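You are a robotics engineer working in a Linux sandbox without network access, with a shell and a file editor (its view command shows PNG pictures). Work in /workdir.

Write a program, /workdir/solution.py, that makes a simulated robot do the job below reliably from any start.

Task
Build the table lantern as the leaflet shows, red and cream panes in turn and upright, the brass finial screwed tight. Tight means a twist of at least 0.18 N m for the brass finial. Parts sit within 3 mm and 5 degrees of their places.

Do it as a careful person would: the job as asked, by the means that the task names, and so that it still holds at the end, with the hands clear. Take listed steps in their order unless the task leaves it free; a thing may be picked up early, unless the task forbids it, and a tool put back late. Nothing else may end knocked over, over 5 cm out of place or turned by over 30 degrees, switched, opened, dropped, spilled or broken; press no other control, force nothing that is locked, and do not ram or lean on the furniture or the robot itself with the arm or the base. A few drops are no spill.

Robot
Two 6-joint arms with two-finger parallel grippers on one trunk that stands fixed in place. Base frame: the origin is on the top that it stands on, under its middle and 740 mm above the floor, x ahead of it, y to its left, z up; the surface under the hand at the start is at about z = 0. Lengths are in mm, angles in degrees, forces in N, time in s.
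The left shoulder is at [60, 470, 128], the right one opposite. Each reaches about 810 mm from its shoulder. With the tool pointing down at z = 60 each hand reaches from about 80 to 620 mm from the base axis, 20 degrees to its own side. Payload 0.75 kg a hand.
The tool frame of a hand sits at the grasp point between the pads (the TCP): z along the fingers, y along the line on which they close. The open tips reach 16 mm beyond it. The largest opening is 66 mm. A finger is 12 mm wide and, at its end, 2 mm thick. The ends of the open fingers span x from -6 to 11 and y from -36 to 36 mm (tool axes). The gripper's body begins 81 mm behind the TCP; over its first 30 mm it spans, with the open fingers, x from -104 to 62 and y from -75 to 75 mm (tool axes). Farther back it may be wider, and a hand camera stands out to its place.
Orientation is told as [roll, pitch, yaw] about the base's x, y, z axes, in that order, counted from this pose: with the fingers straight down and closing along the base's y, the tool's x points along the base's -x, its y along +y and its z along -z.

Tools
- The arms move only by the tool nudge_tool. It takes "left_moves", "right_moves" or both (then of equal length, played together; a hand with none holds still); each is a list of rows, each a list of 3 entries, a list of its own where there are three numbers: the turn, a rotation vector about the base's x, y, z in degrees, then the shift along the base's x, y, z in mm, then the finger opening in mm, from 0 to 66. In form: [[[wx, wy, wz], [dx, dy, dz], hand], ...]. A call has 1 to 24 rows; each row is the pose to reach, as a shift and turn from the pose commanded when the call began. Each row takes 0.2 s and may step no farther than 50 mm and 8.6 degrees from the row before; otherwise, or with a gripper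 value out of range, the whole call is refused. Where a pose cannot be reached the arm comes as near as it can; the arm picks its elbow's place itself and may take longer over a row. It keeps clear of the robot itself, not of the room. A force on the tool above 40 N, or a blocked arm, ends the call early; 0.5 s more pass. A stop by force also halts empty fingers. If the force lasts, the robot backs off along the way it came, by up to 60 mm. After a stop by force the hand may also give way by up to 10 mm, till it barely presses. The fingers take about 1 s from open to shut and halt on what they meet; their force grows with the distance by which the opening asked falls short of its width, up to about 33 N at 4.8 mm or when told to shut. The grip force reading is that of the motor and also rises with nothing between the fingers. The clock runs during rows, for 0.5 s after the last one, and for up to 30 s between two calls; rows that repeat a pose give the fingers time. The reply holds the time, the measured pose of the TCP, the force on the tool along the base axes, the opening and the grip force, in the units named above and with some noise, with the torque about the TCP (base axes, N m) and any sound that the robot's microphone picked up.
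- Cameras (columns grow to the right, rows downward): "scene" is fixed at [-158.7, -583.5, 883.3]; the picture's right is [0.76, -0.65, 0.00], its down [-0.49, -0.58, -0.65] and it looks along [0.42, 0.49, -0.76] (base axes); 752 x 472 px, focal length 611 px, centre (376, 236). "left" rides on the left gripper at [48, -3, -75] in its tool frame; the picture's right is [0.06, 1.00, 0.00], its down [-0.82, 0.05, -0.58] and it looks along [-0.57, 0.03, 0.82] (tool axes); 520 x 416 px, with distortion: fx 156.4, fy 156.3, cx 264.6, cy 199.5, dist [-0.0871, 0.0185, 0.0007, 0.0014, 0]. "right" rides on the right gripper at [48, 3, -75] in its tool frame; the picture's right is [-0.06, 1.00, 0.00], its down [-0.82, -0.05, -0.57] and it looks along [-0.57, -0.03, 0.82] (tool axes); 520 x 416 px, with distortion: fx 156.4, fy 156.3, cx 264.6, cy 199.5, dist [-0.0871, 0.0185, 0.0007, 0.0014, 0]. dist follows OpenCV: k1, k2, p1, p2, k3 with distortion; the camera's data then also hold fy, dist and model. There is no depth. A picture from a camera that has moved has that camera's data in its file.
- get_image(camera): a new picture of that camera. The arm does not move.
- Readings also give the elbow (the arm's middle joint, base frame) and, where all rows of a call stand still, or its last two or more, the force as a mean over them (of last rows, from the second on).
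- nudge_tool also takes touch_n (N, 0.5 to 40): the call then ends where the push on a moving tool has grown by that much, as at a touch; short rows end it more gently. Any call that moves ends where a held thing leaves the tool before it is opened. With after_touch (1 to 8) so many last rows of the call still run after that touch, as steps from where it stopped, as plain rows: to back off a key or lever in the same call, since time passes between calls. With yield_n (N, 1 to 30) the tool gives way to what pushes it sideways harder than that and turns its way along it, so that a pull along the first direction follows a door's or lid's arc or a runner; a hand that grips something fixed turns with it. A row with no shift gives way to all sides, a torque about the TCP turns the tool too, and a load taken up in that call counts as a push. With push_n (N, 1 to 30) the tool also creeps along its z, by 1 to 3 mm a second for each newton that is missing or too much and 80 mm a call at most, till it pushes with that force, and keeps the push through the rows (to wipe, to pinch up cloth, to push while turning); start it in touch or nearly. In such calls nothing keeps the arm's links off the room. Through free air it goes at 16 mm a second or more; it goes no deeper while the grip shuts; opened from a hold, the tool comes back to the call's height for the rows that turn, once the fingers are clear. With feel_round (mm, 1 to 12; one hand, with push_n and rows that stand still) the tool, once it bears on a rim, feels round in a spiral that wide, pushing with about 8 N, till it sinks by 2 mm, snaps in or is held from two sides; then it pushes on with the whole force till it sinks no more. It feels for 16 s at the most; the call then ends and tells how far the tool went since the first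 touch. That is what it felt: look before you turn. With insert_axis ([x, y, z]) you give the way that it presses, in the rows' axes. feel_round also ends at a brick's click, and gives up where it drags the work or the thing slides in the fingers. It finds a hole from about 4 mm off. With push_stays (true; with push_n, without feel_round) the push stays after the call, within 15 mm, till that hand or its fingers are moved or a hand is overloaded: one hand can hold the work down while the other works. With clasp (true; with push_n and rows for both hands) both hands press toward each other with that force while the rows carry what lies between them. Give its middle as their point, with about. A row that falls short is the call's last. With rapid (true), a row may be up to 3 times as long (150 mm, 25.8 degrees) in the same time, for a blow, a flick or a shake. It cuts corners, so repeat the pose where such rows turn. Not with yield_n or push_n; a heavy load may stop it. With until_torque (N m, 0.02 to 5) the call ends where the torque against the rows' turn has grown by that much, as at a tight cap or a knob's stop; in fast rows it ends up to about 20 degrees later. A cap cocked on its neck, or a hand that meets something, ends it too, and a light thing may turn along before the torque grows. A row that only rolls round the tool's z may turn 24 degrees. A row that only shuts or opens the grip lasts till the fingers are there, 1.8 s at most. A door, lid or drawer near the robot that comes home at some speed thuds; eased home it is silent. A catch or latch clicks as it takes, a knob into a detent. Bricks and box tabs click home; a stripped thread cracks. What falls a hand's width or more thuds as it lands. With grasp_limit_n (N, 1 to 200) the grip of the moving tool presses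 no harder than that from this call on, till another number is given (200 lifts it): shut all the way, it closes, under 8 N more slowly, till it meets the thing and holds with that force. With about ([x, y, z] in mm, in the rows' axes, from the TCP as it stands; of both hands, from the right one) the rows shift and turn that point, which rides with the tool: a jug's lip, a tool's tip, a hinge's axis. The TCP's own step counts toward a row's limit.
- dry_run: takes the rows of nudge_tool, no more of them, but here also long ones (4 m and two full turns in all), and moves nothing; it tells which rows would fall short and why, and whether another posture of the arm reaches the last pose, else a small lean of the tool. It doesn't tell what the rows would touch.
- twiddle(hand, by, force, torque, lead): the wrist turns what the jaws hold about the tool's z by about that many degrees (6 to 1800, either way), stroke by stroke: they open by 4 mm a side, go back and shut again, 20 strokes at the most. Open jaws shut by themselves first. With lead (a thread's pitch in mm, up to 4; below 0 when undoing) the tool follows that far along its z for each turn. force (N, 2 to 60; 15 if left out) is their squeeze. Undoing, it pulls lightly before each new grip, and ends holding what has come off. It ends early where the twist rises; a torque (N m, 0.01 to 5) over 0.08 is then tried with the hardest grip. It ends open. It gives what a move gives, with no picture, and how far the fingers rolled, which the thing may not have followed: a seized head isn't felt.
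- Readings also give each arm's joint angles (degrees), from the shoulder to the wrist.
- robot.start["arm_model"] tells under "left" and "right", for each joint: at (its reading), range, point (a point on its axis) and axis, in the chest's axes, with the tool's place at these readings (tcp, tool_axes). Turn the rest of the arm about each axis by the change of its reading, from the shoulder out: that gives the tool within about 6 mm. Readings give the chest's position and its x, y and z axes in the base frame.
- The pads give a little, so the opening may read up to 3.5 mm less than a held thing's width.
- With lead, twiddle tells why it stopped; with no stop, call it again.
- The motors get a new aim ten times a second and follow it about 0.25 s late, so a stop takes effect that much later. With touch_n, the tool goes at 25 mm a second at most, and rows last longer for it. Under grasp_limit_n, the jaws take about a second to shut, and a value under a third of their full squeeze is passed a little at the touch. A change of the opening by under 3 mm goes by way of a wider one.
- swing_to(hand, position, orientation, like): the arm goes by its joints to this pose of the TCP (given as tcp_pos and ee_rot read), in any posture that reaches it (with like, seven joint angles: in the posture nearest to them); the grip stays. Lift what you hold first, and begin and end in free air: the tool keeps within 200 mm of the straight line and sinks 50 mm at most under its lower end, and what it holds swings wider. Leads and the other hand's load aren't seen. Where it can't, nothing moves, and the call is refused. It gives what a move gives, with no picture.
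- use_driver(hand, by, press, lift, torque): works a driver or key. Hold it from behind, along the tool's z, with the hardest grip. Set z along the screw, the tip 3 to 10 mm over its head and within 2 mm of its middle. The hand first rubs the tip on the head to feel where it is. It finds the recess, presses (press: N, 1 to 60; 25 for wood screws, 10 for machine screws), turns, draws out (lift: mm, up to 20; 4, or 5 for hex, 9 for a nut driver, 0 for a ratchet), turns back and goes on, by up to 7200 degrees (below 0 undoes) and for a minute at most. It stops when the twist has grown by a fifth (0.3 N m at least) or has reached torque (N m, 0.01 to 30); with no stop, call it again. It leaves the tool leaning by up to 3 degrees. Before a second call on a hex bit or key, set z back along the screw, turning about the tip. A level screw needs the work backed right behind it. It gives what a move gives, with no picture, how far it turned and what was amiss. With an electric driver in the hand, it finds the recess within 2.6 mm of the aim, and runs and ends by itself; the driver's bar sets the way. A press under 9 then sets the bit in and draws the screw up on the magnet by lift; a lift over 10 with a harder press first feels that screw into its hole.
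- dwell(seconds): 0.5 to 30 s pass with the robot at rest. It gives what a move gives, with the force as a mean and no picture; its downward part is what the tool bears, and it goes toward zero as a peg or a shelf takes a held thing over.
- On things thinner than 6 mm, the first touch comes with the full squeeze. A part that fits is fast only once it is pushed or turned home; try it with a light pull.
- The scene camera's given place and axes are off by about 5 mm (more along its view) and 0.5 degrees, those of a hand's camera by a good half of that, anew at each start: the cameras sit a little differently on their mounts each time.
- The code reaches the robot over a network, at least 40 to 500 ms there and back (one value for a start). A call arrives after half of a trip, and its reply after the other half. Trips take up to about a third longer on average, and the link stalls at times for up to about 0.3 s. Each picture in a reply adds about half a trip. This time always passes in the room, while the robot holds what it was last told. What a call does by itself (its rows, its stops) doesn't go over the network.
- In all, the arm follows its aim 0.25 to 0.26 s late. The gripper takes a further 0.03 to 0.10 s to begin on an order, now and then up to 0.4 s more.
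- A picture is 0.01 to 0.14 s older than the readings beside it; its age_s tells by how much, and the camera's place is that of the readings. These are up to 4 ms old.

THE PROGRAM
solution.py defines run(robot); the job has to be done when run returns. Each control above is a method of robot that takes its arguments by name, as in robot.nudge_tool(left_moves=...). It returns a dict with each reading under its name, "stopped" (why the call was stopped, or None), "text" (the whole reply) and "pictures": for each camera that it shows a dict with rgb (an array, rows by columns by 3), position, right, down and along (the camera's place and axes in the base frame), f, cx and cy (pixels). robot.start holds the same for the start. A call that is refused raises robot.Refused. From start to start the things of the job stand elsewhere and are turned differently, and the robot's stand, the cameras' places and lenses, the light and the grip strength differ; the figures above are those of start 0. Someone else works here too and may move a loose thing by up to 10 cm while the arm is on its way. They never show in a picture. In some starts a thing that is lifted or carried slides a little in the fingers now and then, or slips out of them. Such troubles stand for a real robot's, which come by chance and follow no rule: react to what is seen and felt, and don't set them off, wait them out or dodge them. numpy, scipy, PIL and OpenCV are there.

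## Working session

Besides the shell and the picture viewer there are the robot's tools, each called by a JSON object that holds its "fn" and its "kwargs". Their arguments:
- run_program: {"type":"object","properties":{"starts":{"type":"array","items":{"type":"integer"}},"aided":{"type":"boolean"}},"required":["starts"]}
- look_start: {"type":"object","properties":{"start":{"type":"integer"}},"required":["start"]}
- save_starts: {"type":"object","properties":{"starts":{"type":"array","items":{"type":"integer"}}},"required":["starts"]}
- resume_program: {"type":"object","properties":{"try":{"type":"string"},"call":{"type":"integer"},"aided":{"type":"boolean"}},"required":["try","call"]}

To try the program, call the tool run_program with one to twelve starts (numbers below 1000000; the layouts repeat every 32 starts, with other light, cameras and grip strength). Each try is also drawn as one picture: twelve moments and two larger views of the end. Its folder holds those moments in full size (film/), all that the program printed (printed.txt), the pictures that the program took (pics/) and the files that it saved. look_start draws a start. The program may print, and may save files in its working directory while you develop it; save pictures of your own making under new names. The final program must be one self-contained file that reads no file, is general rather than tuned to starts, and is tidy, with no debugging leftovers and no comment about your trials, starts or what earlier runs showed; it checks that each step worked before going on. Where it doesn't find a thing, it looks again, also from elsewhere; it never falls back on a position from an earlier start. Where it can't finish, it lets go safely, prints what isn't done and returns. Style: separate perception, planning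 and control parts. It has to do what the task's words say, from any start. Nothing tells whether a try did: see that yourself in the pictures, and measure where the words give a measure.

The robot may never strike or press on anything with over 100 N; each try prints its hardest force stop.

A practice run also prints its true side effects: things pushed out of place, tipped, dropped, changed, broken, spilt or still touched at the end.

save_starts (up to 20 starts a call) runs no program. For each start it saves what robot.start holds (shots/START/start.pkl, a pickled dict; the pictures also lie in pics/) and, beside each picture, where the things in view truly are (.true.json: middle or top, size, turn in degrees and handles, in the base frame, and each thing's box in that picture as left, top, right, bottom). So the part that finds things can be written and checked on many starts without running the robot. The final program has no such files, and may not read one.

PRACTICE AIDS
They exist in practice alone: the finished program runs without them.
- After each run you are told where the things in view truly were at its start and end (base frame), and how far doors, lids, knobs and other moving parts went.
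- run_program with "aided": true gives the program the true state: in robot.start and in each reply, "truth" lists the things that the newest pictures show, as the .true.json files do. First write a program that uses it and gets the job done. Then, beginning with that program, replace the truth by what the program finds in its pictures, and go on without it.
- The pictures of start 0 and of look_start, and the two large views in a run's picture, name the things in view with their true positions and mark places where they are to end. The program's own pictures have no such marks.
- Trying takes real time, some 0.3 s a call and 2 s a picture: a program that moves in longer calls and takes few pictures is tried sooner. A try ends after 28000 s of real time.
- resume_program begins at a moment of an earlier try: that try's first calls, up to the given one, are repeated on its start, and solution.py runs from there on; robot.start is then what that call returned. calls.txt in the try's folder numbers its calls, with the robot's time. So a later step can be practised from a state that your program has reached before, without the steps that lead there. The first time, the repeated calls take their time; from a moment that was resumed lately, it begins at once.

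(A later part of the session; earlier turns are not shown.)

```bash
cd /workdir; cat src/70_*
```

```text
# ======================================================================================
# Control: taking things and letting them go
# ======================================================================================

class Missing(Trouble):
    """A thing is not where it was."""

    def __init__(self, thing):
        super().__init__(f"the {thing.kind.name} is not where it was")
        self.thing = thing.holder or thing


class Hands:
    """Both arms. One works at a time, while the other waits at its own side."""

    def __init__(self, robot):
        self.robot, self.arms = robot, [Arm(robot, hand) for hand in ("left", "right")]
        self.bench, self.parked = Bench([arm.chain.shoulder for arm in self.arms]), set()

    def _other(self, arm):
        return self.arms[arm is self.arms[0]]

    def _go(self, arm, goal):
        skin = hand_skin(round(max(arm.width, arm.opening)))
        if arm.cargo:
            skin = np.vstack([skin, np.pad(carry(arm.cargo.seat, arm.cargo.kind.shape.skin), ((0, 0), (0, 1)))])
        arm.move(*plan_route(arm, goal, skin, Room(self.bench.obstacles(arm.cargo))))
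        dbg('went', arm.hand, goal[:3, 3], step_between(goal, arm.tool))  #DBG

    def park(self, arm):
        if arm not in self.parked:
            self._go(arm, pointing(arm.chain.shoulder * (1, 0.95, 0) + (240, 0, 240), 0))
            self.parked.add(arm)

    def travel(self, arm, goal):
        self.park(self._other(arm))
        self.parked.discard(arm)
        self._go(arm, goal)

    def rise(self, arm, height):
        arm.move(raised(arm.tool, height), pace=12)
        if not arm.aim_known:
            arm.reset_aim()

    def overview(self):
        return View(self.robot.get_image(camera="scene")["pictures"]["scene"])

    def see(self, arm, thing):
        """Measures where a thing is. One that doesn't show well is taken to sit where it did in its holder."""
        view = arm.look()
        if not self.bench.track(view, thing) and not (thing.holder and self.bench.track(view, thing.holder)):
            raise Missing(thing)

    def watch(self, arm, anchor=None):
        """Measures how the cargo sits in the fingers, and where the thing is that it goes to."""
        if not arm.holds(arm.cargo.kind):
            raise Trouble(f"the {arm.cargo.kind.name} has left the fingers")
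        view = arm.look()
        self.bench.track_held(view, arm.cargo)
        if anchor and not self.bench.track(view, anchor):
            raise Missing(anchor)

    def confirm(self, arm, thing):
        """Tells if a thing sits in its seat; looks from where the hand is, then from other sides."""
        if self.bench.track(arm.look(), thing):
            return True
        top = thing.frame[:3, 3] + (thing.kind.height + 45) * Z
        for turn in (0, -60, 60):
            self.travel(arm, pointing(top, heading(top - arm.chain.shoulder) + turn))
            if self.bench.track(arm.look(), thing):
                return True
        return False

    def present(self, arm):
        """Holds the cargo up to the other hand's camera, which sees it from the side."""
        other, grasp = self._other(arm), inverse(arm.cargo.seat)
        tool = level(yaw=90 - heading(grasp[:3, 1])) @ grasp
        tool[:3, 3] = 240, 60 * arm.side, 275
        self.travel(arm, tool)
        self.parked.discard(other)
        other.opening = WIDE_OPEN
        self._go(other, pointing(arm.cargo.frame[:3, 3] + (0, 115 * other.side, 0), 90 * arm.side, 45))
        self.bench.track_side(other.look(), arm.cargo)
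        truth(arm.cargo)  #DBG

    def take(self, thing, transfer):
        arm, kind = transfer.arm, thing.kind

        def above(height):
            return raised(thing.frame @ transfer.grasp, height)

        clear = kind.height - kind.grip_height + 25
        arm.opening = kind.opening
        self.travel(arm, above(clear))
        self.see(arm, thing)
        arm.move(above(clear - 5), above(3 if kind.pad[2] > 8 else 0), pace=12)
        self.see(arm, thing)
        arm.settle(above(0), 0.9)
        drift = step_between(np.eye(4), inverse(arm.tool) @ above(0))
        arm.grip(0)
        dbg('GRASP', kind.name, drift, 'width', arm.width)  #DBG
        if not arm.holds(kind) or arm.width > kind.grip_width + 3:
            arm.grip(kind.opening)
            raise Missing(thing)
        thing.origin, thing.goal = (thing.holder, thing.seat), None
        thing.holder, thing.seat = arm, pose(drift[3:] * (1, 0, 1), drift[1] * Y) @ inverse(transfer.grasp)
        arm.cargo = thing
        arm.move(raised(arm.tool, 30), pace=6)
        self.watch(arm)

    def let_go(self, arm, holder, seat):
        thing, arm.cargo = arm.cargo, None
        thing.holder, thing.seat = holder, seat
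        arm.relax()
        arm.grip(thing.kind.opening)
        self.rise(arm, thing.kind.height - thing.kind.grip_height + 25)

    def stand(self, arm, spot):
        """Stands the cargo on the table."""
        thing = arm.cargo
        self.travel(arm, raised(spot, 20) @ inverse(thing.seat))
        self.watch(arm)
        arm.move(raised(spot, 4) @ inverse(thing.seat), pace=6)
        for _ in range(3):
            arm.dip(thing.frame[2, 3] + 3)
            dbg('stood', step_between(spot, thing.frame))  #DBG
            if thing.frame[2, 3] < 1.5:
                break
        self.let_go(arm, None, upright(thing.frame))
        self.see(arm, thing)
```

```bash
cd /workdir; cat src/00_* src/10_* src/15_* src/20_* src/25_* src/27_*
```

```text
"""Builds the table lantern: candle, shade, six posts, six panes, crown frame, roof and finial.

Lengths are in mm and angles in degrees. A pose is a 4 x 4 matrix.
"""
import contextlib
import functools
import itertools
from dataclasses import dataclass

import cv2
import numpy as np

cv2.setNumThreads(1)
# ======================================================================================
# Geometry
# ======================================================================================

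X, Y, Z = np.eye(3)
FINGERS_DOWN = np.diag([-1.0, 1.0, -1.0, 1.0])
norm = np.linalg.norm


def unit(v):
    v = np.asarray(v, float)
    return v / np.maximum(norm(v, axis=-1, keepdims=True), 1e-12)


def wrap(angle, period=360.0):
    return (angle + period / 2) % period - period / 2


def heading(v):
    return float(np.degrees(np.arctan2(v[1], v[0])))


def polar(radius, angle, z=0.0):
    return np.array([radius * np.cos(np.radians(angle)), radius * np.sin(np.radians(angle)), z])


def rotation(vector):
    return cv2.Rodrigues(np.radians(np.asarray(vector, float)))[0]


def rotation_vector(matrix):
    return np.degrees(cv2.Rodrigues(np.ascontiguousarray(matrix[:3, :3]))[0].ravel())


def pose(position=(0, 0, 0), turn=(0, 0, 0)):
    matrix = np.eye(4)
    matrix[:3, :3] = rotation(turn)
    matrix[:3, 3] = position
    return matrix


def level(position=(0, 0, 0), yaw=0.0):
    return pose(position, (0, 0, yaw))


def raised(frame, height):
    return level((0, 0, height)) @ frame


def inverse(frame):
    matrix = np.eye(4)
    matrix[:3, :3] = frame[:3, :3].T
    matrix[:3, 3] = -frame[:3, :3].T @ frame[:3, 3]
    return matrix


def carry(frame, points):
    return np.asarray(points, float) @ frame[:3, :3].T + frame[:3, 3]


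def nudged(frame, step):
    """The frame turned about its own origin by step[:3] and shifted by step[3:], in the outer axes."""
    matrix = frame.copy()
    matrix[:3, :3] = rotation(step[:3]) @ frame[:3, :3]
    matrix[:3, 3] += step[3:]
    return matrix


def step_between(start, end):
    """The step for which nudged(start, step) is end."""
    return np.r_[rotation_vector(end[:3, :3] @ start[:3, :3].T), end[:3, 3] - start[:3, 3]]


def yaw_of(frame):
    return heading(frame[:3, 0])


def tilt_of(frame):
    return float(np.degrees(np.arccos(np.clip(frame[2, 2], -1, 1))))


def turn_onto(a, b):
    """The smallest rotation vector that takes direction a to direction b."""
    axis = np.cross(a, b)
    return unit(axis) * np.degrees(np.arctan2(norm(axis), np.dot(a, b)))


def upright(frame, z=0.0):
    return level((*frame[:2, 3], z), yaw_of(frame))


def pointing(position, yaw, tilt=0.0):
    """A tool pose with the fingers down, then tilted to point along yaw."""
    return level(position, yaw) @ pose(turn=-tilt * Y) @ FINGERS_DOWN


class Chain:
    """The kinematics of one arm: waist, shoulder, elbow, forearm roll, wrist pitch and tool roll."""

    JOINTS = [0, 1, 3, 4, 5, 6]

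    def __init__(self, start, hand):
        model = start["arm_model"][hand]
        shoulder, elbow, wrist = np.array(model["point"])[[1, 3, 5]]
        self.shoulder = shoulder + start["chest position"]
        self.upper, self.fore, self.hand = norm(elbow - shoulder), norm(wrist - elbow), norm(model["tcp"] - wrist)
        outward = (elbow - shoulder) @ polar(1, heading(wrist - shoulder))
        self.crook = heading([elbow[2] - shoulder[2], outward]) - model["at"][1]
        self.limits = np.array(model["range"])[self.JOINTS]

    def forward(self, joints):
        waist = rotation(-joints[0] * Z)
        forearm = waist @ rotation((joints[1] + joints[2]) * Y)
        tool = np.eye(4)
        tool[:3, :3] = forearm @ rotation(-joints[3] * Z) @ rotation(joints[4] * Y) @ rotation(-joints[5] * Z)
        elbow = self.shoulder + self.upper * waist @ rotation((joints[1] + self.crook) * Y)[:, 2]
        tool[:3, 3] = elbow + self.fore * forearm[:, 2] + self.hand * tool[:3, 2]
        return tool

    def solve(self, tool):
        """The joint angles, elbow up, for this pose; the arm is stretched toward a pose out of reach."""
        wrist = tool[:3, 3] - self.hand * tool[:3, 2] - self.shoulder
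        a, b = self.upper, self.fore
        span = np.clip(norm(wrist), abs(a - b) + 1, a + b)
        lift, bend = np.degrees(np.arccos(np.clip([(a * a + span * span - b * b) / (2 * a * span),
                                                   (span * span - a * a - b * b) / (2 * a * b)], -1, 1)))
        waist = -heading(wrist)
        shoulder = heading([wrist[2], norm(wrist[:2])]) - lift - self.crook
        elbow = bend + self.crook
        rest = (rotation(-waist * Z) @ rotation((shoulder + elbow) * Y)).T @ tool[:3, :3]
        return np.array([waist, shoulder, elbow, -heading(rest[:, 2]), tilt_of(rest),
                         -heading([-rest[2, 0], rest[2, 1]])])

    def slopes(self, joints, point):
        """How a point that rides with the tool turns and shifts for one degree of each joint."""
        here = self.forward(joints) @ level(point)
        return np.column_stack([step_between(here, self.forward(joints + 0.1 * e) @ level(point)) / 0.1
                                for e in np.eye(6)])
# ======================================================================================
# Perception: models of the parts
# ======================================================================================

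FACES = 14


def hexagon(radius, z):
    return np.array([polar(radius, a, z) for a in range(0, 360, 60)])


def rectangle(length, width, z):
    return np.array([(sx * length / 2, sy * width / 2, z) for sx, sy in ((1, 1), (-1, 1), (-1, -1), (1, -1))])


class Shape:
    """A part as a camera sees it: samples along its edges, and convex solids that hide them.

    A sample is a point, its stretch of edge and a shade. Seen from above, outlines run anticlockwise;
    the shade is 1 where the inside is the darker side, -1 where it is the lighter, 0 for either.
    """

    def __init__(self):
        self.fixed = np.zeros((0, 7))
        self.girths = np.zeros((0, 5))
        self.solids = np.zeros((0, FACES, 4))
        self.skin = np.zeros((0, 3))

    def _add(self, points, tangents, shade):
        self.fixed = np.vstack([self.fixed, np.c_[points, tangents, np.full(len(points), shade)]])
        return self

    def line(self, a, b, count, shade=0):
        a, b = np.asarray(a, float), np.asarray(b, float)
        share = (np.arange(count)[:, None] + 0.75) / (count + 0.5)
        return self._add(a + share * (b - a), np.tile((b - a) / count, (count, 1)), shade)

    def outline(self, corners, counts, shade=0):
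        for a, b, count in zip(corners, np.roll(corners, -1, 0), np.resize(counts, len(corners))):
            self.line(a, b, count, shade)
        return self

    def circle(self, centre, radius, count, shade=0):
        spokes = np.array([polar(1, a) for a in np.arange(count) * 360 / count])
        return self._add(centre + radius * spokes, np.cross(Z, spokes) * 2 * np.pi * radius / count, shade)

    def flank(self, low, high, count, shade=0):
        """The outline of a cone round the z axis between two (radius, z) pairs."""
        share = (np.arange(count)[:, None] + 0.75) / (count + 0.5)
        rings = np.array(low) + share * np.subtract(high, low)
        wider, taller = np.subtract(high, low)
        rest = np.tile([wider / taller, taller / count, shade], (count, 1))
        self.girths = np.vstack([self.girths, np.c_[rings, rest]])
        return self

    def prism(self, corners, bottom, inset=0.3):
        """A solid that reaches from a level convex outline down to z = bottom."""
        normals = unit(np.cross(np.roll(corners, -1, 0) - corners, Z))
        planes = np.vstack([np.c_[normals, (normals * corners).sum(1)], [*Z, corners[0][2]], [*-Z, -bottom]])
        planes[:, 3] -= inset
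        self.solids = np.concatenate([self.solids, np.resize(planes, (1, FACES, 4))])
        rim = np.vstack([np.linspace(a, b, 1 + int(norm(b - a) / 14), endpoint=False)
                         for a, b in zip(corners, np.roll(corners, -1, 0))])
        heights = np.linspace(bottom, corners[0][2], 2 + int((corners[0][2] - bottom) / 40))
        self.skin = np.vstack([self.skin, *(rim * (1, 1, 0) + z * Z for z in heights)])
        return self

    def drum(self, radius, bottom, top):
        return self.prism(np.array([polar(radius, a, top) for a in range(0, 360, 30)]), bottom)

    def samples(self, eye):
        """All samples for a camera at this place in the part's own frame."""
        if not len(self.girths):
            return self.fixed
        radius, z, slope, rise, shade = self.girths.T
        cosine = (radius + slope * (eye[2] - z)) / max(np.hypot(eye[0], eye[1]), 1e-6)
        found = [self.fixed]
        for side in (1, -1):
            angle = np.arctan2(eye[1], eye[0]) + side * np.arccos(np.clip(cosine, -1, 1))
            c, s = np.cos(angle), np.sin(angle)
            tangents = side * rise[:, None] * np.c_[slope * c, slope * s, np.ones_like(c)]
            found.append(np.c_[radius * c, radius * s, z, tangents, shade][np.abs(cosine) < 0.95])
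        return np.vstack(found)

    def gaps(self, frame, points):
        """The distances on the table from many points to the first solid, with the part at this frame."""
        sides = self.solids[0][self.solids[0][:, 2] == 0]
        return (carry(inverse(upright(frame)), points) @ sides[:, :3].T - sides[:, 3]).max(-1)

    def hides(self, eye, points):
        """Which of the points lie behind the solids, all in the part's own frame."""
        if not len(self.solids):
            return np.zeros(len(points), bool)
        room = (self.solids[..., 3] - self.solids[..., :3] @ eye)[..., None]
        rate = self.solids[..., :3] @ (points - eye).T + 1e-9
        crossing = room / rate
        enter = np.where(rate < 0, crossing, 0).max(1)
        leave = np.where(rate > 0, crossing, 1).min(1)
        return (np.maximum(enter, 0) < np.minimum(leave, 1)).any(0)
WIDE_OPEN = 66.0
DECK = 24.0
RACK_TOP = 20.0
SOCKET = 14.0
POST_CIRCLE = 70.0
POST_SHOULDER = 104.5


def hole_frame(index):
    return level(polar(POST_CIRCLE, 60 * index, DECK))


def slot_frame(index):
    return level(polar(POST_CIRCLE * np.sqrt(0.75), 60 * index + 30, DECK), 60 * index + 120)


def base_shape():
    shape = Shape().outline(hexagon(88.9, DECK), 16).prism(hexagon(88.9, DECK), 0).prism(hexagon(93.5, 8), 0)
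    shape.outline(hexagon(93.6, 8.9), 7).outline(hexagon(91.25, 11.6), 7, 1)
    for index in range(6):
        shape.circle(hole_frame(index)[:3, 3], 4.8, 10, 1)
        shape.outline(carry(slot_frame(index), rectangle(54, 5.4, 0)), [10, 1], 1)
    return shape.circle((DECK + 8) * Z, 21.7, 24).circle((DECK + 8) * Z, 18.7, 24)


def candle_shape():
    shape = Shape().circle(38 * Z, 18, 30).circle(0 * Z, 18, 24).flank((18, 0), (18, 38), 8).drum(18, 0, 38)
    return shape.flank((2, 39), (3.8, 44), 2).circle(44 * Z, 3.8, 10).flank((3.8, 44), (0.3, 56), 4).drum(1, 38, 56)


def shade_shape():
    shape = Shape().circle(66 * Z, 26, 36).circle(66 * Z, 23.5, 30).circle(0 * Z, 26, 24)
    return shape.flank((26, 0), (26, 66), 10).drum(26, 0, 66)


def post_shape():
    shape = Shape().flank((7.2, SOCKET), (7.2, POST_SHOULDER), 10).drum(7.3, SOCKET, POST_SHOULDER)
    shape.circle(POST_SHOULDER * Z, 7.2, 20).circle(SOCKET * Z, 7.2, 18).circle(POST_SHOULDER * Z, 4.1, 12)
    shape.flank((4.4, 2), (4.4, SOCKET), 6).circle(0 * Z, 3.6, 20)
    return shape.flank((4.1, POST_SHOULDER), (4.1, 109), 2).flank((4.1, 109), (1.2, 114), 2).drum(3.2, 0, 112)


def pane_shape():
    shape = Shape().outline(rectangle(52.5, 5, 104), [12, 2]).outline(rectangle(52.5, 3, 0), [10, 1])
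    shape.prism(rectangle(52.5, 5, 104), 0.5)
    for corner in rectangle(52.5, 5, 0):
        shape.line(corner, corner + 104 * Z, 8)
    for y in (2.5, -2.5):
        shape.outline(np.array([(-22, y, 4.3), (22, y, 4.3), (22, y, 88), (-22, y, 88)]), [8, 7])
    return shape


def crown_shape():
    shape = Shape().outline(hexagon(82.4, 10), 10).outline(hexagon(82.4, 0), 8).outline(hexagon(57.8, 10), 6)
    for angle in range(0, 360, 60):
        shape.circle(polar(POST_CIRCLE, angle, 10), 4.2, 10)
    shape.flank((8, 12), (8, 46), 6).circle(46 * Z, 8, 14).circle(10 * Z, 8, 12).flank((2.8, 47), (2.8, 56), 3)
    return shape.prism(hexagon(82.4, 10), 0).drum(8, 10, 46).drum(2.8, 46, 58)


def roof_shape():
    shape = Shape().outline(hexagon(99, 9), 14).circle(42 * Z, 15, 20).circle(42 * Z, 8.5, 14).circle(33 * Z, 15, 16)
    for angle in range(0, 360, 60):
        for side in (1.3, -1.3):
            eave, knee, top = carry(level(yaw=angle), [(99, side, 10.3), (60, side, 16.6), (15.5, side, 35.2)])
            shape.line(eave, knee, 4).line(knee, top, 4)
    return shape.prism(hexagon(99, 9), 0).prism(hexagon(57, 15), 0).prism(hexagon(34, 24), 0).drum(15, 33, 42)


def finial_shape():
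    shape = Shape().circle(14.3 * Z, 13, 24).circle(0 * Z, 13, 24).circle(26.3 * Z, 8.5, 14)
    shape.flank((13, 0), (13, 14.3), 3).flank((13, 14.3), (6, 21), 3).flank((6, 23), (8.5, 26.3), 2)
    shape.flank((8.5, 26.3), (6, 32), 2).flank((6, 32), (0.5, 37), 3)
    return shape.drum(13, 0, 14.3).drum(7, 21, 30).drum(1, 30, 37)


def rack_shape(length, width):
    top = rectangle(length, width, RACK_TOP)
    return Shape().outline(top, 12).outline(rectangle(length, width, 0), 8).prism(top, 0)


@dataclass(eq=False)
class Kind:
    """A sort of thing and how it is handled."""

    name: str
    shape: Shape
    radius: float
    height: float
    period: float  # It looks the same after a turn by this angle.
    grip_height: float = 0
    grip_width: float = 0
    pad: tuple = (4, 0, 6)  # The point of the tool that goes to the grip height on the thing's axis.
    opening: float = WIDE_OPEN
    weight: float = 0  # In N.
    entry: float = 0  # How far above its seat it first meets what guides it there.
    seats: tuple = ()


def rack_seats(columns, rows):
    return tuple(level((x, y, RACK_TOP - SOCKET)) for x in columns for y in rows)


ROUND = 15
FINGERTIP = (4.5, 0, 11)
BASE = Kind("base", base_shape(), 94, 32, 60, 29.5, 43.5, FINGERTIP, weight=4.2)
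CANDLE = Kind("candle", candle_shape(), 18, 56, ROUND, 27, 36, opening=56, weight=0.3, entry=8)
SHADE = Kind("shade", shade_shape(), 26, 66, ROUND, 55, 52, weight=0.3, entry=8)
POST = Kind("post", post_shape(), 7.5, 114, ROUND, 93, 14.5, opening=30, entry=SOCKET)
PANE = Kind("pane", pane_shape(), 27, 104, 180, 95, 5, opening=20, entry=SOCKET)
CROWN = Kind("crown frame", crown_shape(), 83, 58, 60, 33, 16, opening=36, weight=1.0, entry=9.5)
ROOF = Kind("roof", roof_shape(), 99, 42, 60, 38.5, 30, FINGERTIP, opening=48, weight=1.0, entry=8)
FINIAL = Kind("finial", finial_shape(), 13, 37, ROUND, 7.5, 26, (0, 0, 11), opening=46, weight=0.4, entry=5)
POST_RACK = Kind("post rack", rack_shape(130, 90), 79, RACK_TOP, 180, seats=rack_seats((-45, 0, 45), (-25, 25)))
PANE_RACK = Kind("pane rack", rack_shape(145, 145), 103, RACK_TOP, 180, seats=rack_seats((-35, 35), (-52, 0, 52)))
LEAFLET = Shape().prism(rectangle(200, 480, 330) + 92 * X, -100)
SLIM = (POST, PANE)
COVERS = (CROWN, ROOF)  # In the fingers, these hide the lantern from the hand's camera.
PANE_COLOURS = ("red", "cream")
# The small things, with the room that each needs beside the base in order to be picked up when its turn comes.
SMALL = {CANDLE: 15, SHADE: 15, FINIAL: 75}

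# Where the parts belong, in the base's frame.
SEATS = {CANDLE: [level(DECK * Z)], SHADE: [level(DECK * Z)],
         POST: [raised(hole_frame(index), -SOCKET) for index in range(6)],
         PANE: [raised(slot_frame(index), -SOCKET) for index in range(6)],
         CROWN: [level(114.5 * Z)], ROOF: [level(120 * Z)], FINIAL: [level(167.3 * Z)]}
# From how far above its seat a part comes straight down, clear of what is there already.
OVERHEAD = {CANDLE: 26, SHADE: 72, POST: 130, PANE: 130, CROWN: 28, ROOF: 65, FINIAL: 25}
THREAD, PITCH = 5.3, 1.0  # From its seat on the stud, the finial screws down by this much.


class Thing:
    """One thing on the table, or seated in another."""

    def __init__(self, kind, seat, holder=None):
        self.kind, self.seat, self.holder, self.colour = kind, seat, holder, None
        self.origin = self.goal = None  # While it is carried: (holder, seat) from where and to where.

    @property
    def frame(self):
        return self.seat if self.holder is None else self.holder.frame @ self.seat
# Edges of one finger in the tool frame, with y counted outward from its pad: front, tip, back, window.
FINGER_EDGES = np.array([[(9.27, 3.38, 12.21), (19.82, 26.44, -40.84)], [(9.17, -0.1, 15.0), (1.48, -0.1, 15.21)],
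                         [(-2.84, 0.45, 10.21), (-26.44, 6.97, -54.81)], [(8.18, 4.53, -30.59), (11.16, 6.39, -46.7)],
                         [(18.54, 7.44, -56.24), (5.98, 7.27, -56.32)]])


def finger_edges(width, side):
    return (FINGER_EDGES + width / 2 * Y) * (1, side, 1)


def fingers_shape(width):
    shape = Shape()
    for a, b in np.vstack([finger_edges(width, 1), finger_edges(width, -1)]):
        shape.line(a, b, 14)
    return shape


@functools.cache
def hand_skin(opening):
    """Points on the gripper in the tool frame, each with the room that it needs round it."""
    points = []
    for z in range(15, -70, -6):
        back, front = max(1.5 - 0.8 * (15 - z), -3 - 0.36 * (10 - z)), 9.2 + 0.2 * (15 - z)
        for y in (opening / 2, opening / 2 + 2 + 0.43 * min(15 - z, 58)):
            across = np.linspace(back, front, 2 + int((front - back) / 10))
            points += [(x, side * y, z, 0.06 * (15 - z)) for x in across for side in (1, -1)]
    for low, high in (((-104, -75, -111), (62, 75, -81)), ((-125, -40, -160), (45, 40, -95)),
                      ((30, -24, -110), (80, 24, -64))):
        axes = [np.linspace(a, b, 2 + int((b - a) / step)) for a, b, step in zip(low, high, (17, 17, 35))]
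        points += [(x, y, z, 8) for x in axes[0] for y in axes[1] for z in axes[2]]
    return np.array(points, float)
```

```bash
cd /workdir; cat src/30_* src/35_* src/45_*
```

```text
# ======================================================================================
# Perception: pictures and the fitting of models to their edges
# ======================================================================================

class View:
    """One picture, with its camera's lens and pose. 'clear' marks the pixels that the robot doesn't cover."""

    def __init__(self, picture):
        self.rgb = picture["rgb"]  #DBG
        self.smooth = cv2.GaussianBlur(np.asarray(picture["rgb"], np.float32), (0, 0), 0.6)
        self.focal = np.array([picture["f"], picture.get("fy", picture["f"])], float)
        self.centre = np.array([picture["cx"], picture["cy"]], float)
        self.dist = np.array(picture.get("dist", np.zeros(5)), float)
        u, _, vt = np.linalg.svd(np.column_stack([picture["right"], picture["down"], picture["along"]]))
        self.pose = level(picture["position"])
        self.pose[:3, :3] = u @ vt
        self.clear = np.zeros(self.smooth.shape[:2], bool)
        self.clear[3:-3, 3:-3] = True

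    def project(self, points):
        """Pixels of points given in the camera's frame."""
        depth = np.maximum(points[..., 2], 0.25 * np.hypot(points[..., 0], points[..., 1]) + 1e-6)
        x, y = points[..., 0] / depth, points[..., 1] / depth
        k1, k2, p1, p2, k3 = self.dist
        r2 = x * x + y * y
        gain = 1 + r2 * (k1 + r2 * (k2 + r2 * k3))
        u = x * gain + 2 * p1 * x * y + p2 * (r2 + 2 * x * x)
        v = y * gain + 2 * p2 * x * y + p1 * (r2 + 2 * y * y)
        return np.stack([u, v], -1) * self.focal + self.centre

    def rays(self, pixels):
        """Directions in the camera's frame through these pixels."""
        flat = ((np.asarray(pixels, float) - self.centre) / self.focal).reshape(-1, 1, 2)
        ideal = cv2.undistortPointsIter(flat, np.eye(3), self.dist, None, None, (cv2.TERM_CRITERIA_COUNT, 30, 0))
        return unit(np.c_[ideal[:, 0], np.ones(len(ideal))])

    def shows(self, pixels):
        rows = np.clip(np.rint(pixels[..., 1]), 0, self.clear.shape[0] - 1).astype(int)
        columns = np.clip(np.rint(pixels[..., 0]), 0, self.clear.shape[1] - 1).astype(int)
        return self.clear[rows, columns]

    def colours(self, pixels, image=None):
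        """The smoothed picture, or another image of its size, at a 2-d array of pixels."""
        return cv2.remap(self.smooth if image is None else image, pixels.astype(np.float32), None,
                         cv2.INTER_LINEAR, borderMode=cv2.BORDER_REPLICATE)


class Edges:
    """The visible edge samples of some (shape, pose in the camera's frame) pairs."""

    def __init__(self, view, bodies, screens=()):
        self.view = view
        rows, owners = [], []
        for index, (shape, frame) in enumerate(bodies):
            own = shape.samples(inverse(frame)[:3, 3])
            rows.append(np.c_[own[:, :3], carry(frame, own[:, :3]), own[:, 3:6] @ frame[:3, :3].T, own[:, 6]])
            owners.append(np.full(len(own), index))
        rows, owners = np.vstack(rows), np.concatenate(owners)
        pixels = view.project(rows[:, 3:6])
        keep = view.shows(pixels) & (rows[:, 5] > 5)
        for shape, frame in [*bodies, *screens]:
            back = inverse(frame)
            keep[keep] = ~shape.hides(back[:3, 3], carry(back, rows[keep, 3:6]))
        rows = rows[keep]
        self.kept, self.owners, self.pixels = keep, owners[keep], pixels[keep]
        self.local, self.points, self.shades = rows[:, :3], rows[:, 3:6], rows[:, 9]
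        stretches = (view.project(rows[:, 3:6] + 0.02 * rows[:, 6:9]) - self.pixels) / 0.02
        self.tangents, self.weights = unit(stretches), np.minimum(norm(stretches, axis=1) / 1.5, 1)
        self.normals = np.c_[-self.tangents[:, 1], self.tangents[:, 0]]

    def __len__(self):
        return len(self.pixels)

    def moved(self, bodies):
        """How far each sample goes along its normal when the bodies take these poses."""
        frames = np.array([frame for _, frame in bodies])[self.owners]
        points = np.einsum("nij,nj->ni", frames[:, :3, :3], self.local) + frames[:, :3, 3]
        return ((self.view.project(points) - self.pixels) * self.normals).sum(1)

    def search(self, reach):
        """For each sample, the distance to the likeliest edge along its normal and that edge's clarity (0 to 1)."""
        offsets = np.arange(-reach - 1.5, reach + 1.6, 0.5)
        track = self.pixels[:, None] + offsets[None, :, None] * self.normals[:, None]
        profile = sum(self.view.colours(track + k * self.tangents[:, None]) for k in (-1, 0, 1)) / 3
        change = profile[:, 2:] - profile[:, :-2]
        size = norm(change, axis=2)
        contrast = size / (2.5 + 0.05 * profile[:, 1:-1].mean(2))
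        contrast[change.sum(2) * self.shades[:, None] < 0] = 0
        before, middle, after = size[:, :-2], size[:, 1:-1], size[:, 2:]
        squared = contrast[:, 1:-1] ** 2
        clarity = np.where((middle >= before) & (middle > after) & (squared > 0.5), squared / (squared + 4), 0)
        offsets = offsets[2:-2]
        best = (clarity * np.exp(-(offsets / reach) ** 2)).argmax(1)
        at = np.arange(len(best)), best
        curve = np.minimum(before[at] - 2 * middle[at] + after[at], -1e-6)
        return offsets[best] + np.clip(0.25 * (before[at] - after[at]) / curve, -0.25, 0.25), clarity[at]


class Fit:
    """Fits place(x), a list of (shape, pose in the camera's frame), to the picture's edges.

    x is expected near zero, with the given spread (standard deviations, or a covariance).
    """

    def __init__(self, view, place, spread, start=None, screens=(), reaches=(5, 3, 2, 1.5)):
        spread = np.asarray(spread, float)
        prior = np.diag(spread ** -2.0) if spread.ndim == 1 else np.linalg.inv(spread)
        self.x = np.zeros(len(spread)) if start is None else np.array(start, float)
        self.information = np.zeros_like(prior)
        for reach in reaches:
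            edges = Edges(view, place(self.x), screens)
            if len(edges) < 6:
                break
            self._improve(edges, place, prior, reach)
        self.bodies = place(self.x)
        self.edges = Edges(view, self.bodies, screens)
        self.support = np.zeros(0)
        if len(self.edges):
            gap, clarity = self.edges.search(2)
            self.support = clarity * np.exp(-(gap / 1.2) ** 2)
        self.total, self.extent = float(self.support @ self.edges.weights), float(self.edges.weights.sum())
        self.quality = self.total / max(self.extent, 20)
        self.covariance = np.linalg.inv(self.information + prior)

    def _improve(self, edges, place, prior, reach):
        gap, clarity = edges.search(reach)
        slopes = np.column_stack([edges.moved(place(self.x + 0.02 * e)) / 0.02 for e in np.eye(len(self.x))])
        step = np.zeros(len(self.x))
        for scale in np.geomspace(reach, max(0.25 * reach, 0.6), 5):
            weight = edges.weights * clarity / (1 + ((gap - slopes @ step) / scale) ** 2) ** 1.5
            self.information = slopes.T @ (slopes * weight[:, None])
            step = np.linalg.solve(self.information + prior, slopes.T @ (weight * gap) - prior @ self.x)
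        self.x = self.x + step


@functools.lru_cache(maxsize=2)
def edge_maps(view):
    """Edge clarity for eight directions of the normal, spread out a little."""
    gx = cv2.Sobel(view.smooth, cv2.CV_32F, 1, 0, scale=0.125)
    gy = cv2.Sobel(view.smooth, cv2.CV_32F, 0, 1, scale=0.125)
    xx, yy, xy = (gx * gx).sum(2), (gy * gy).sum(2), (gx * gy).sum(2)
    squared = (xx + yy) / (2.5 + 0.05 * view.smooth.mean(2)) ** 2
    maps = []
    for angle in np.arange(8) * np.pi / 8:
        c, s = float(np.cos(angle)), float(np.sin(angle))
        share = (c * c * xx + 2 * c * s * xy + s * s * yy) / (xx + yy + 1e-6)
        maps.append(cv2.GaussianBlur(squared / (squared + 8) * (share * share) ** 2, (0, 0), 1.5) * view.clear)
    return np.array(maps)


def best_shift(maps, edges, span):
    """The shift in pixels, up to span, that lays most samples on edges of their direction, and the mean score."""
    if len(edges) < 6:
        return np.zeros(2), 0.0
    direction = np.rint(np.arctan2(edges.normals[:, 1], edges.normals[:, 0]) * 8 / np.pi).astype(int) % 8
    score = np.zeros((2 * span + 1, 2 * span + 1), np.float32)
    for d, (u, v) in zip(direction, np.rint(edges.pixels).astype(int)):
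        top, left = max(span - v, 0), max(span - u, 0)
        window = maps[d, v - span + top:v + span + 1, u - span + left:u + span + 1]
        score[top:top + window.shape[0], left:left + window.shape[1]] += window
    row, column = np.unravel_index(score.argmax(), score.shape)
    return np.array([column - span, row - span], float), float(score.max() / max(len(edges), 20))


def placed(group, frame):
    return [(shape, frame @ seat) for shape, seat in group]


def fit_group(view, group, frame, spread, screens=(), reaches=(5, 3, 2, 1.5), start=None):
    """The Fit of (shape, seat) pairs that move together about a frame, with that frame as it is found.

    Frames are in the base's axes here, and spread is about the frame's own.
    """
    back = inverse(view.pose)
    fit = Fit(view, lambda x: placed(group, back @ frame @ pose(x[3:], x[:3])), spread, start,
              placed(screens, back), reaches)
    fit.frame = frame @ pose(fit.x[3:], fit.x[:3])
    return fit


def seek(view, group, guesses, spread, span, screens=(), keep=3):
    """The best fit_group within span pixels of any of some rough frames."""
    maps, back = edge_maps(view), inverse(view.pose)
    ranked = []
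    for guess in guesses:
        edges = Edges(view, placed(group, back @ guess), placed(screens, back))
        shift, score = best_shift(maps, edges, span)
        if shift.any():
            middle = edges.points.mean(0)
            ray = view.pose[:3, :3] @ view.rays([view.project(middle) + shift])[0]
            before = view.pose[:3, :3] @ middle
            guess = level(ray * before[2] / min(ray[2], -0.1) - before) @ guess
        ranked.append((score, guess))
    ranked.sort(key=lambda entry: -entry[0])
    starts = [guesses[0]] + [guess for _, guess in ranked[:keep]]
    return max((fit_group(view, group, guess, spread, screens, (5, 4, 3, 2, 1.5)) for guess in starts),
               key=lambda fit: fit.quality)


# ======================================================================================
# Perception: where a hand and its camera truly are
# ======================================================================================

class Calibration:
    """Corrects one arm's readings. Its errors are six joint offsets and a small step at the tool."""

    SPREAD = np.array([0.8, 0.8, 0.8, 2, 2, 3.5, 0.25, 0.25, 0.25, 0.8, 0.6, 1.2])
    MOUNT_SPREAD = np.array([0.3, 0.3, 0.3, 3, 3, 3])
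    SIGHTING_NOISE = np.diag([0.12, 0.12, 0.12, 0.25, 0.25, 0.25]) ** 2

    def __init__(self, chain, view, rigging, width):
        self.chain, self.errors, self.sightings = chain, np.zeros(12), []
        fingers = fingers_shape(width)
        starts = np.c_[np.zeros((9, 3)), np.vstack([np.zeros(3), 3 * np.eye(3), -3 * np.eye(3), 7 * Z, -7 * Z])]
        fits = [Fit(view, lambda x: [(fingers, inverse(nudged(rigging, x)))], self.MOUNT_SPREAD, start,
                    reaches=(14, 10, 6, 3, 2)) for start in starts]
        self.mount = nudged(rigging, max(fits, key=lambda fit: fit.quality).x)

    def tool(self, joints, errors=None):
        errors = self.errors if errors is None else errors
        return self.chain.forward(joints + errors[:6]) @ pose(errors[9:], errors[6:9])

    def camera(self, joints):
        return self.tool(joints) @ self.mount

    def joints(self, tool):
        return self.chain.solve(tool @ inverse(pose(self.errors[9:], self.errors[6:9]))) - self.errors[:6]

    def mask_fingers(self, view, width):
        covered = np.zeros(view.clear.shape, np.uint8)
        for side in (1, -1):
            front, tip, back = view.project(carry(inverse(self.mount), finger_edges(width, side)[:3]))
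            knuckle = front[0] + 0.2 * (front[1] - front[0])
            border = view.centre[0] + side * 400
            corners = [front[0], *tip, *back, (back[1][0], 600), (border, 600), (border, knuckle[1]), knuckle]
            cv2.fillPoly(covered, [np.rint(corners).astype(np.int32)], 1)
        view.clear &= cv2.dilate(covered, np.ones((7, 7))) == 0

    def learn(self, joints, seen, covariance):
        """Takes in a sighting, in the camera's frame, of a thing that stands level on the table.

        Sightings are grouped; a new group begins where the thing has plainly been moved.
        """
        weight = np.linalg.inv(np.linalg.cholesky(covariance + self.SIGHTING_NOISE))
        last = [self.tool(group[-1][0]) @ group[-1][1] for group in self.sightings[-1:]]
        if not last or norm((self.camera(joints) @ seen - last[0])[:2, 3]) > 25:
            self.sightings.append([])
        self.sightings[-1].append((joints, self.mount @ seen, weight))
        for _ in range(2):
            information, pull = np.diag(self.SPREAD ** -2), -self.errors * self.SPREAD ** -2
            for group in self.sightings:
                slopes, gaps = self._equations(group)
                information, pull = information + slopes.T @ slopes, pull - slopes.T @ gaps
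            self.errors = self.errors + np.linalg.solve(information, pull)

    def _equations(self, group):
        """Linear equations for the errors, with the thing's own unknown place taken out."""
        frames = [self.tool(joints) @ seen for joints, seen, _ in group]
        place = level(frames[-1][:3, 3] * (1, 1, 0), yaw_of(frames[-1]))
        rows = []
        for frame, (joints, seen, weight) in zip(frames, group):
            slopes = [step_between(np.eye(4), inverse(frame) @ self.tool(joints, self.errors + 0.1 * e) @ seen) / 0.1
                      for e in np.eye(12)]
            gap = step_between(np.eye(4), inverse(place) @ frame)
            rows.append(weight @ np.column_stack([*slopes, gap, np.eye(6)[:, 2:5]]))
        rows, trust = np.array(rows), np.ones(len(rows))
        for _ in range(2):
            own, free = np.split((rows * trust[:, None, None]).reshape(-1, 16), [13], axis=1)
            own = own - free @ np.linalg.lstsq(free, own, rcond=None)[0]
            slopes, gaps = own[:, :12], own[:, 12]
            rest = gaps - slopes @ np.linalg.solve(slopes.T @ slopes + np.diag(self.SPREAD ** -2), slopes.T @ gaps)
            trust = (1 + (rest.reshape(-1, 6) ** 2).sum(1) / 15) ** -0.5
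        return slopes, gaps
# ======================================================================================
# Perception: keeping track of the things
# ======================================================================================

STANDING_SPREAD = np.array([0.3, 0.3, 3, 4, 4, 0.8])
MEMBER_SPREAD = np.array([1, 1, 1, 1, 1, 0.6])
HELD_SPREAD = np.array([0.5, 1.2, 1.0, 1.0, 0.4, 1.2])
SLIPPED_SPREAD = np.array([0.02, 3, 0.02, 2, 0.02, 3])
HAND_SPREAD = np.array([0.1, 0.2, 0.1, 2.5, 0.8, 2.5])
PLAIN = 0.3  # The least quality of a fit that counts as seeing the thing.


def spin_free(kind, spread):
    """The spread, without a turn about the axis for a round thing."""
    return spread * (1, 1, 0.01 if kind.period == ROUND else 1, 1, 1, 1)


def slips(view, thing, limit, step, screens=()):
    """The likeliest frames for the spot where a thing was gripped, if it has slid or swung by up to limit."""
    pad, back = thing.holder.frame @ level(thing.kind.pad), inverse(view.pose)
    group, steps = [(thing.kind.shape, inverse(pad) @ thing.frame)], range(-limit, limit + 1, step)
    frames = [pad @ pose(slide * Z, swing * Y) for slide in steps for swing in steps]
    maps, screens = edge_maps(view), placed(screens, back)
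    frames.sort(key=lambda frame: -best_shift(maps, Edges(view, placed(group, back @ frame), screens), 0)[1])
    return frames[:3]


class Bench:
    """All the things of the job, and where they were last seen."""

    def __init__(self, shoulders):
        self.things = []
        self.leaflet = None
        self.fixtures = [(Shape().drum(55, 0, 55).drum(38, 0, 100), np.eye(4)),
                         (Shape().drum(25, 0, 600), pose(60 * Z, -15 * Y)),
                         *((Shape().drum(105, 0, 20), level(shoulder * (1, 1, 0))) for shoulder in shoulders)]

    def all(self, kind):
        return [thing for thing in self.things if thing.kind is kind]

    def one(self, kind):
        return next(iter(self.all(kind)), None)

    def held_by(self, holder):
        return [thing for thing in self.things if thing.holder is holder]

    def loose(self):
        return self.held_by(None)

    def bodies(self, *without):
        return [(thing.kind.shape, thing.frame) for thing in self.things if thing not in without]

    def obstacles(self, *without):
        """The bodies, the robot's mast and pedestals, and the leaflet."""
        leaflet = [] if self.leaflet is None else [(LEAFLET, pose(self.leaflet, 15 * Y))]
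        return [*self.bodies(*without), *self.fixtures, *leaflet]

    def gaps(self, points, thing):
        """The distances on the table from many points to the nearest obstacle other than a thing."""
        without = [other for other in self.things if other is thing or other.holder]
        return functools.reduce(np.minimum, (shape.gaps(frame, points) for shape, frame in self.obstacles(*without)))

    def group(self, thing):
        """A thing and all that sits in it, as (shape, seat) pairs."""
        return [(thing.kind.shape, np.eye(4))] + [(member.kind.shape, member.seat) for member in self.held_by(thing)]

    def track(self, view, thing):
        """Follows a thing that stands on the table or sits in another from where it was; tells if it is seen."""
        root = thing.holder or thing
        members = self.held_by(root)
        spread = spin_free(root.kind, STANDING_SPREAD)
        near, far = (seek(view, self.group(root), [upright(root.frame)], spread, span, self.bodies(root, *members))
                     for span in (8, 24))
        fit = far if far.quality > near.quality + 0.08 else near
        dbg('track', root.kind.name, fit.quality, len(fit.support), step_between(root.frame, fit.frame)); keep(view, fit)  #DBG
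        if fit.quality < PLAIN or fit.extent < 25:
            return False
        root.seat = fit.frame
        if not members:
            return True
        spread = STANDING_SPREAD / (2, 2, 8, 8, 8, 2) if thing is root else spin_free(thing.kind, MEMBER_SPREAD)
        fit = fit_group(view, [(thing.kind.shape, np.eye(4))], thing.frame, spread, self.bodies(thing), (3, 2, 1.5))
        dbg('  own', thing.kind.name, fit.quality, len(fit.support), fit.x); keep(view, fit)  #DBG
        if fit.quality >= PLAIN:
            thing.seat = fit.frame if thing is root else inverse(root.frame) @ fit.frame
        return thing is root or fit.quality >= PLAIN

    def track_held(self, view, thing):
        """Measures how a thing sits in the fingers, with the camera of the hand that holds it.

        Of a slim thing, that camera sees too little to tell how it has swung or slid.
        """
        pad = thing.holder.frame @ level(thing.kind.pad)
        trials = [(0, pad, HELD_SPREAD / 4)]
        if thing.kind in SLIM:
            trials = [(0, pad, HELD_SPREAD / (3, 99, 3, 99, 3, 99))]
        else:
            trials += [(0.03, pad, HELD_SPREAD), *((0.12, frame, HELD_SPREAD) for frame in slips(view, thing, 12, 3))]
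        self._refit_held(view, thing, trials, self.bodies(thing))

    def track_side(self, view, thing):
        """Measures how a thing sits in the fingers, with the camera of the other hand."""
        tool = thing.holder.frame
        guesses = [tool @ level((x, 0, z)) for x in sorted(range(-14, 15, 2), key=abs) for z in (0, -3, 3)]
        fit = seek(view, [(fingers_shape(thing.holder.width), np.eye(4))], guesses, HAND_SPREAD, 0)
        dbg('fingers', fit.quality, fit.x); keep(view, fit)  #DBG
        if fit.quality >= PLAIN:
            view.pose = tool @ inverse(fit.frame) @ view.pose
        finger = [(Shape().prism(rectangle(24, 60, 15) + 3 * X, -60), tool)]
        trials = [(0, frame, SLIPPED_SPREAD) for frame in slips(view, thing, 24, 2, finger)]
        self._refit_held(view, thing, [(-0.03, tool @ level(thing.kind.pad), SLIPPED_SPREAD), *trials], finger)

    def _refit_held(self, view, thing, trials, screens):
        """Takes the best fit of some trials, each a handicap, a frame for the pad and a spread."""
        seat = level(-np.array(thing.kind.pad)) @ thing.seat
        fits = [(fit_group(view, [(thing.kind.shape, seat)], frame, spread, screens, (3, 2, 1.5)), handicap)
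                for handicap, frame, spread in trials]
        fit = max(fits, key=lambda entry: entry[0].total - 0.2 * entry[0].extent - entry[1] * fits[0][0].extent)[0]
        dbg('held', thing.kind.name, np.array([f.quality for f, _ in fits]), len(fit.support), step_between(np.eye(4), seat @ inverse(thing.frame) @ fit.frame)); keep(view, fit)  #DBG
        if fit.quality >= PLAIN:
            thing.seat = inverse(thing.holder.frame) @ fit.frame @ seat

    def has_stayed(self, thing, before, after):
        """Tells from two views of the fixed camera that a dark thing still covers the same part of the table."""
        points = np.vstack([carry(frame, shape.skin) for shape, frame in placed(self.group(thing), thing.frame)])
        for shape, frame in self.bodies(thing, *self.held_by(thing)):
            points = points[~shape.hides(carry(inverse(frame), after.pose[:3, 3]), carry(inverse(frame), points))]
        if len(points) < 20:
            return True
        pixels = after.project(carry(inverse(after.pose), points))[None]
        old, new = (view.colours(pixels).mean(2) / view.smooth.mean() for view in (before, after))
        dbg('STAYED', np.mean(new > 1.8 * old + 0.1), len(points))  #DBG
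        return np.mean(new > 1.8 * old + 0.1) < 0.1
```

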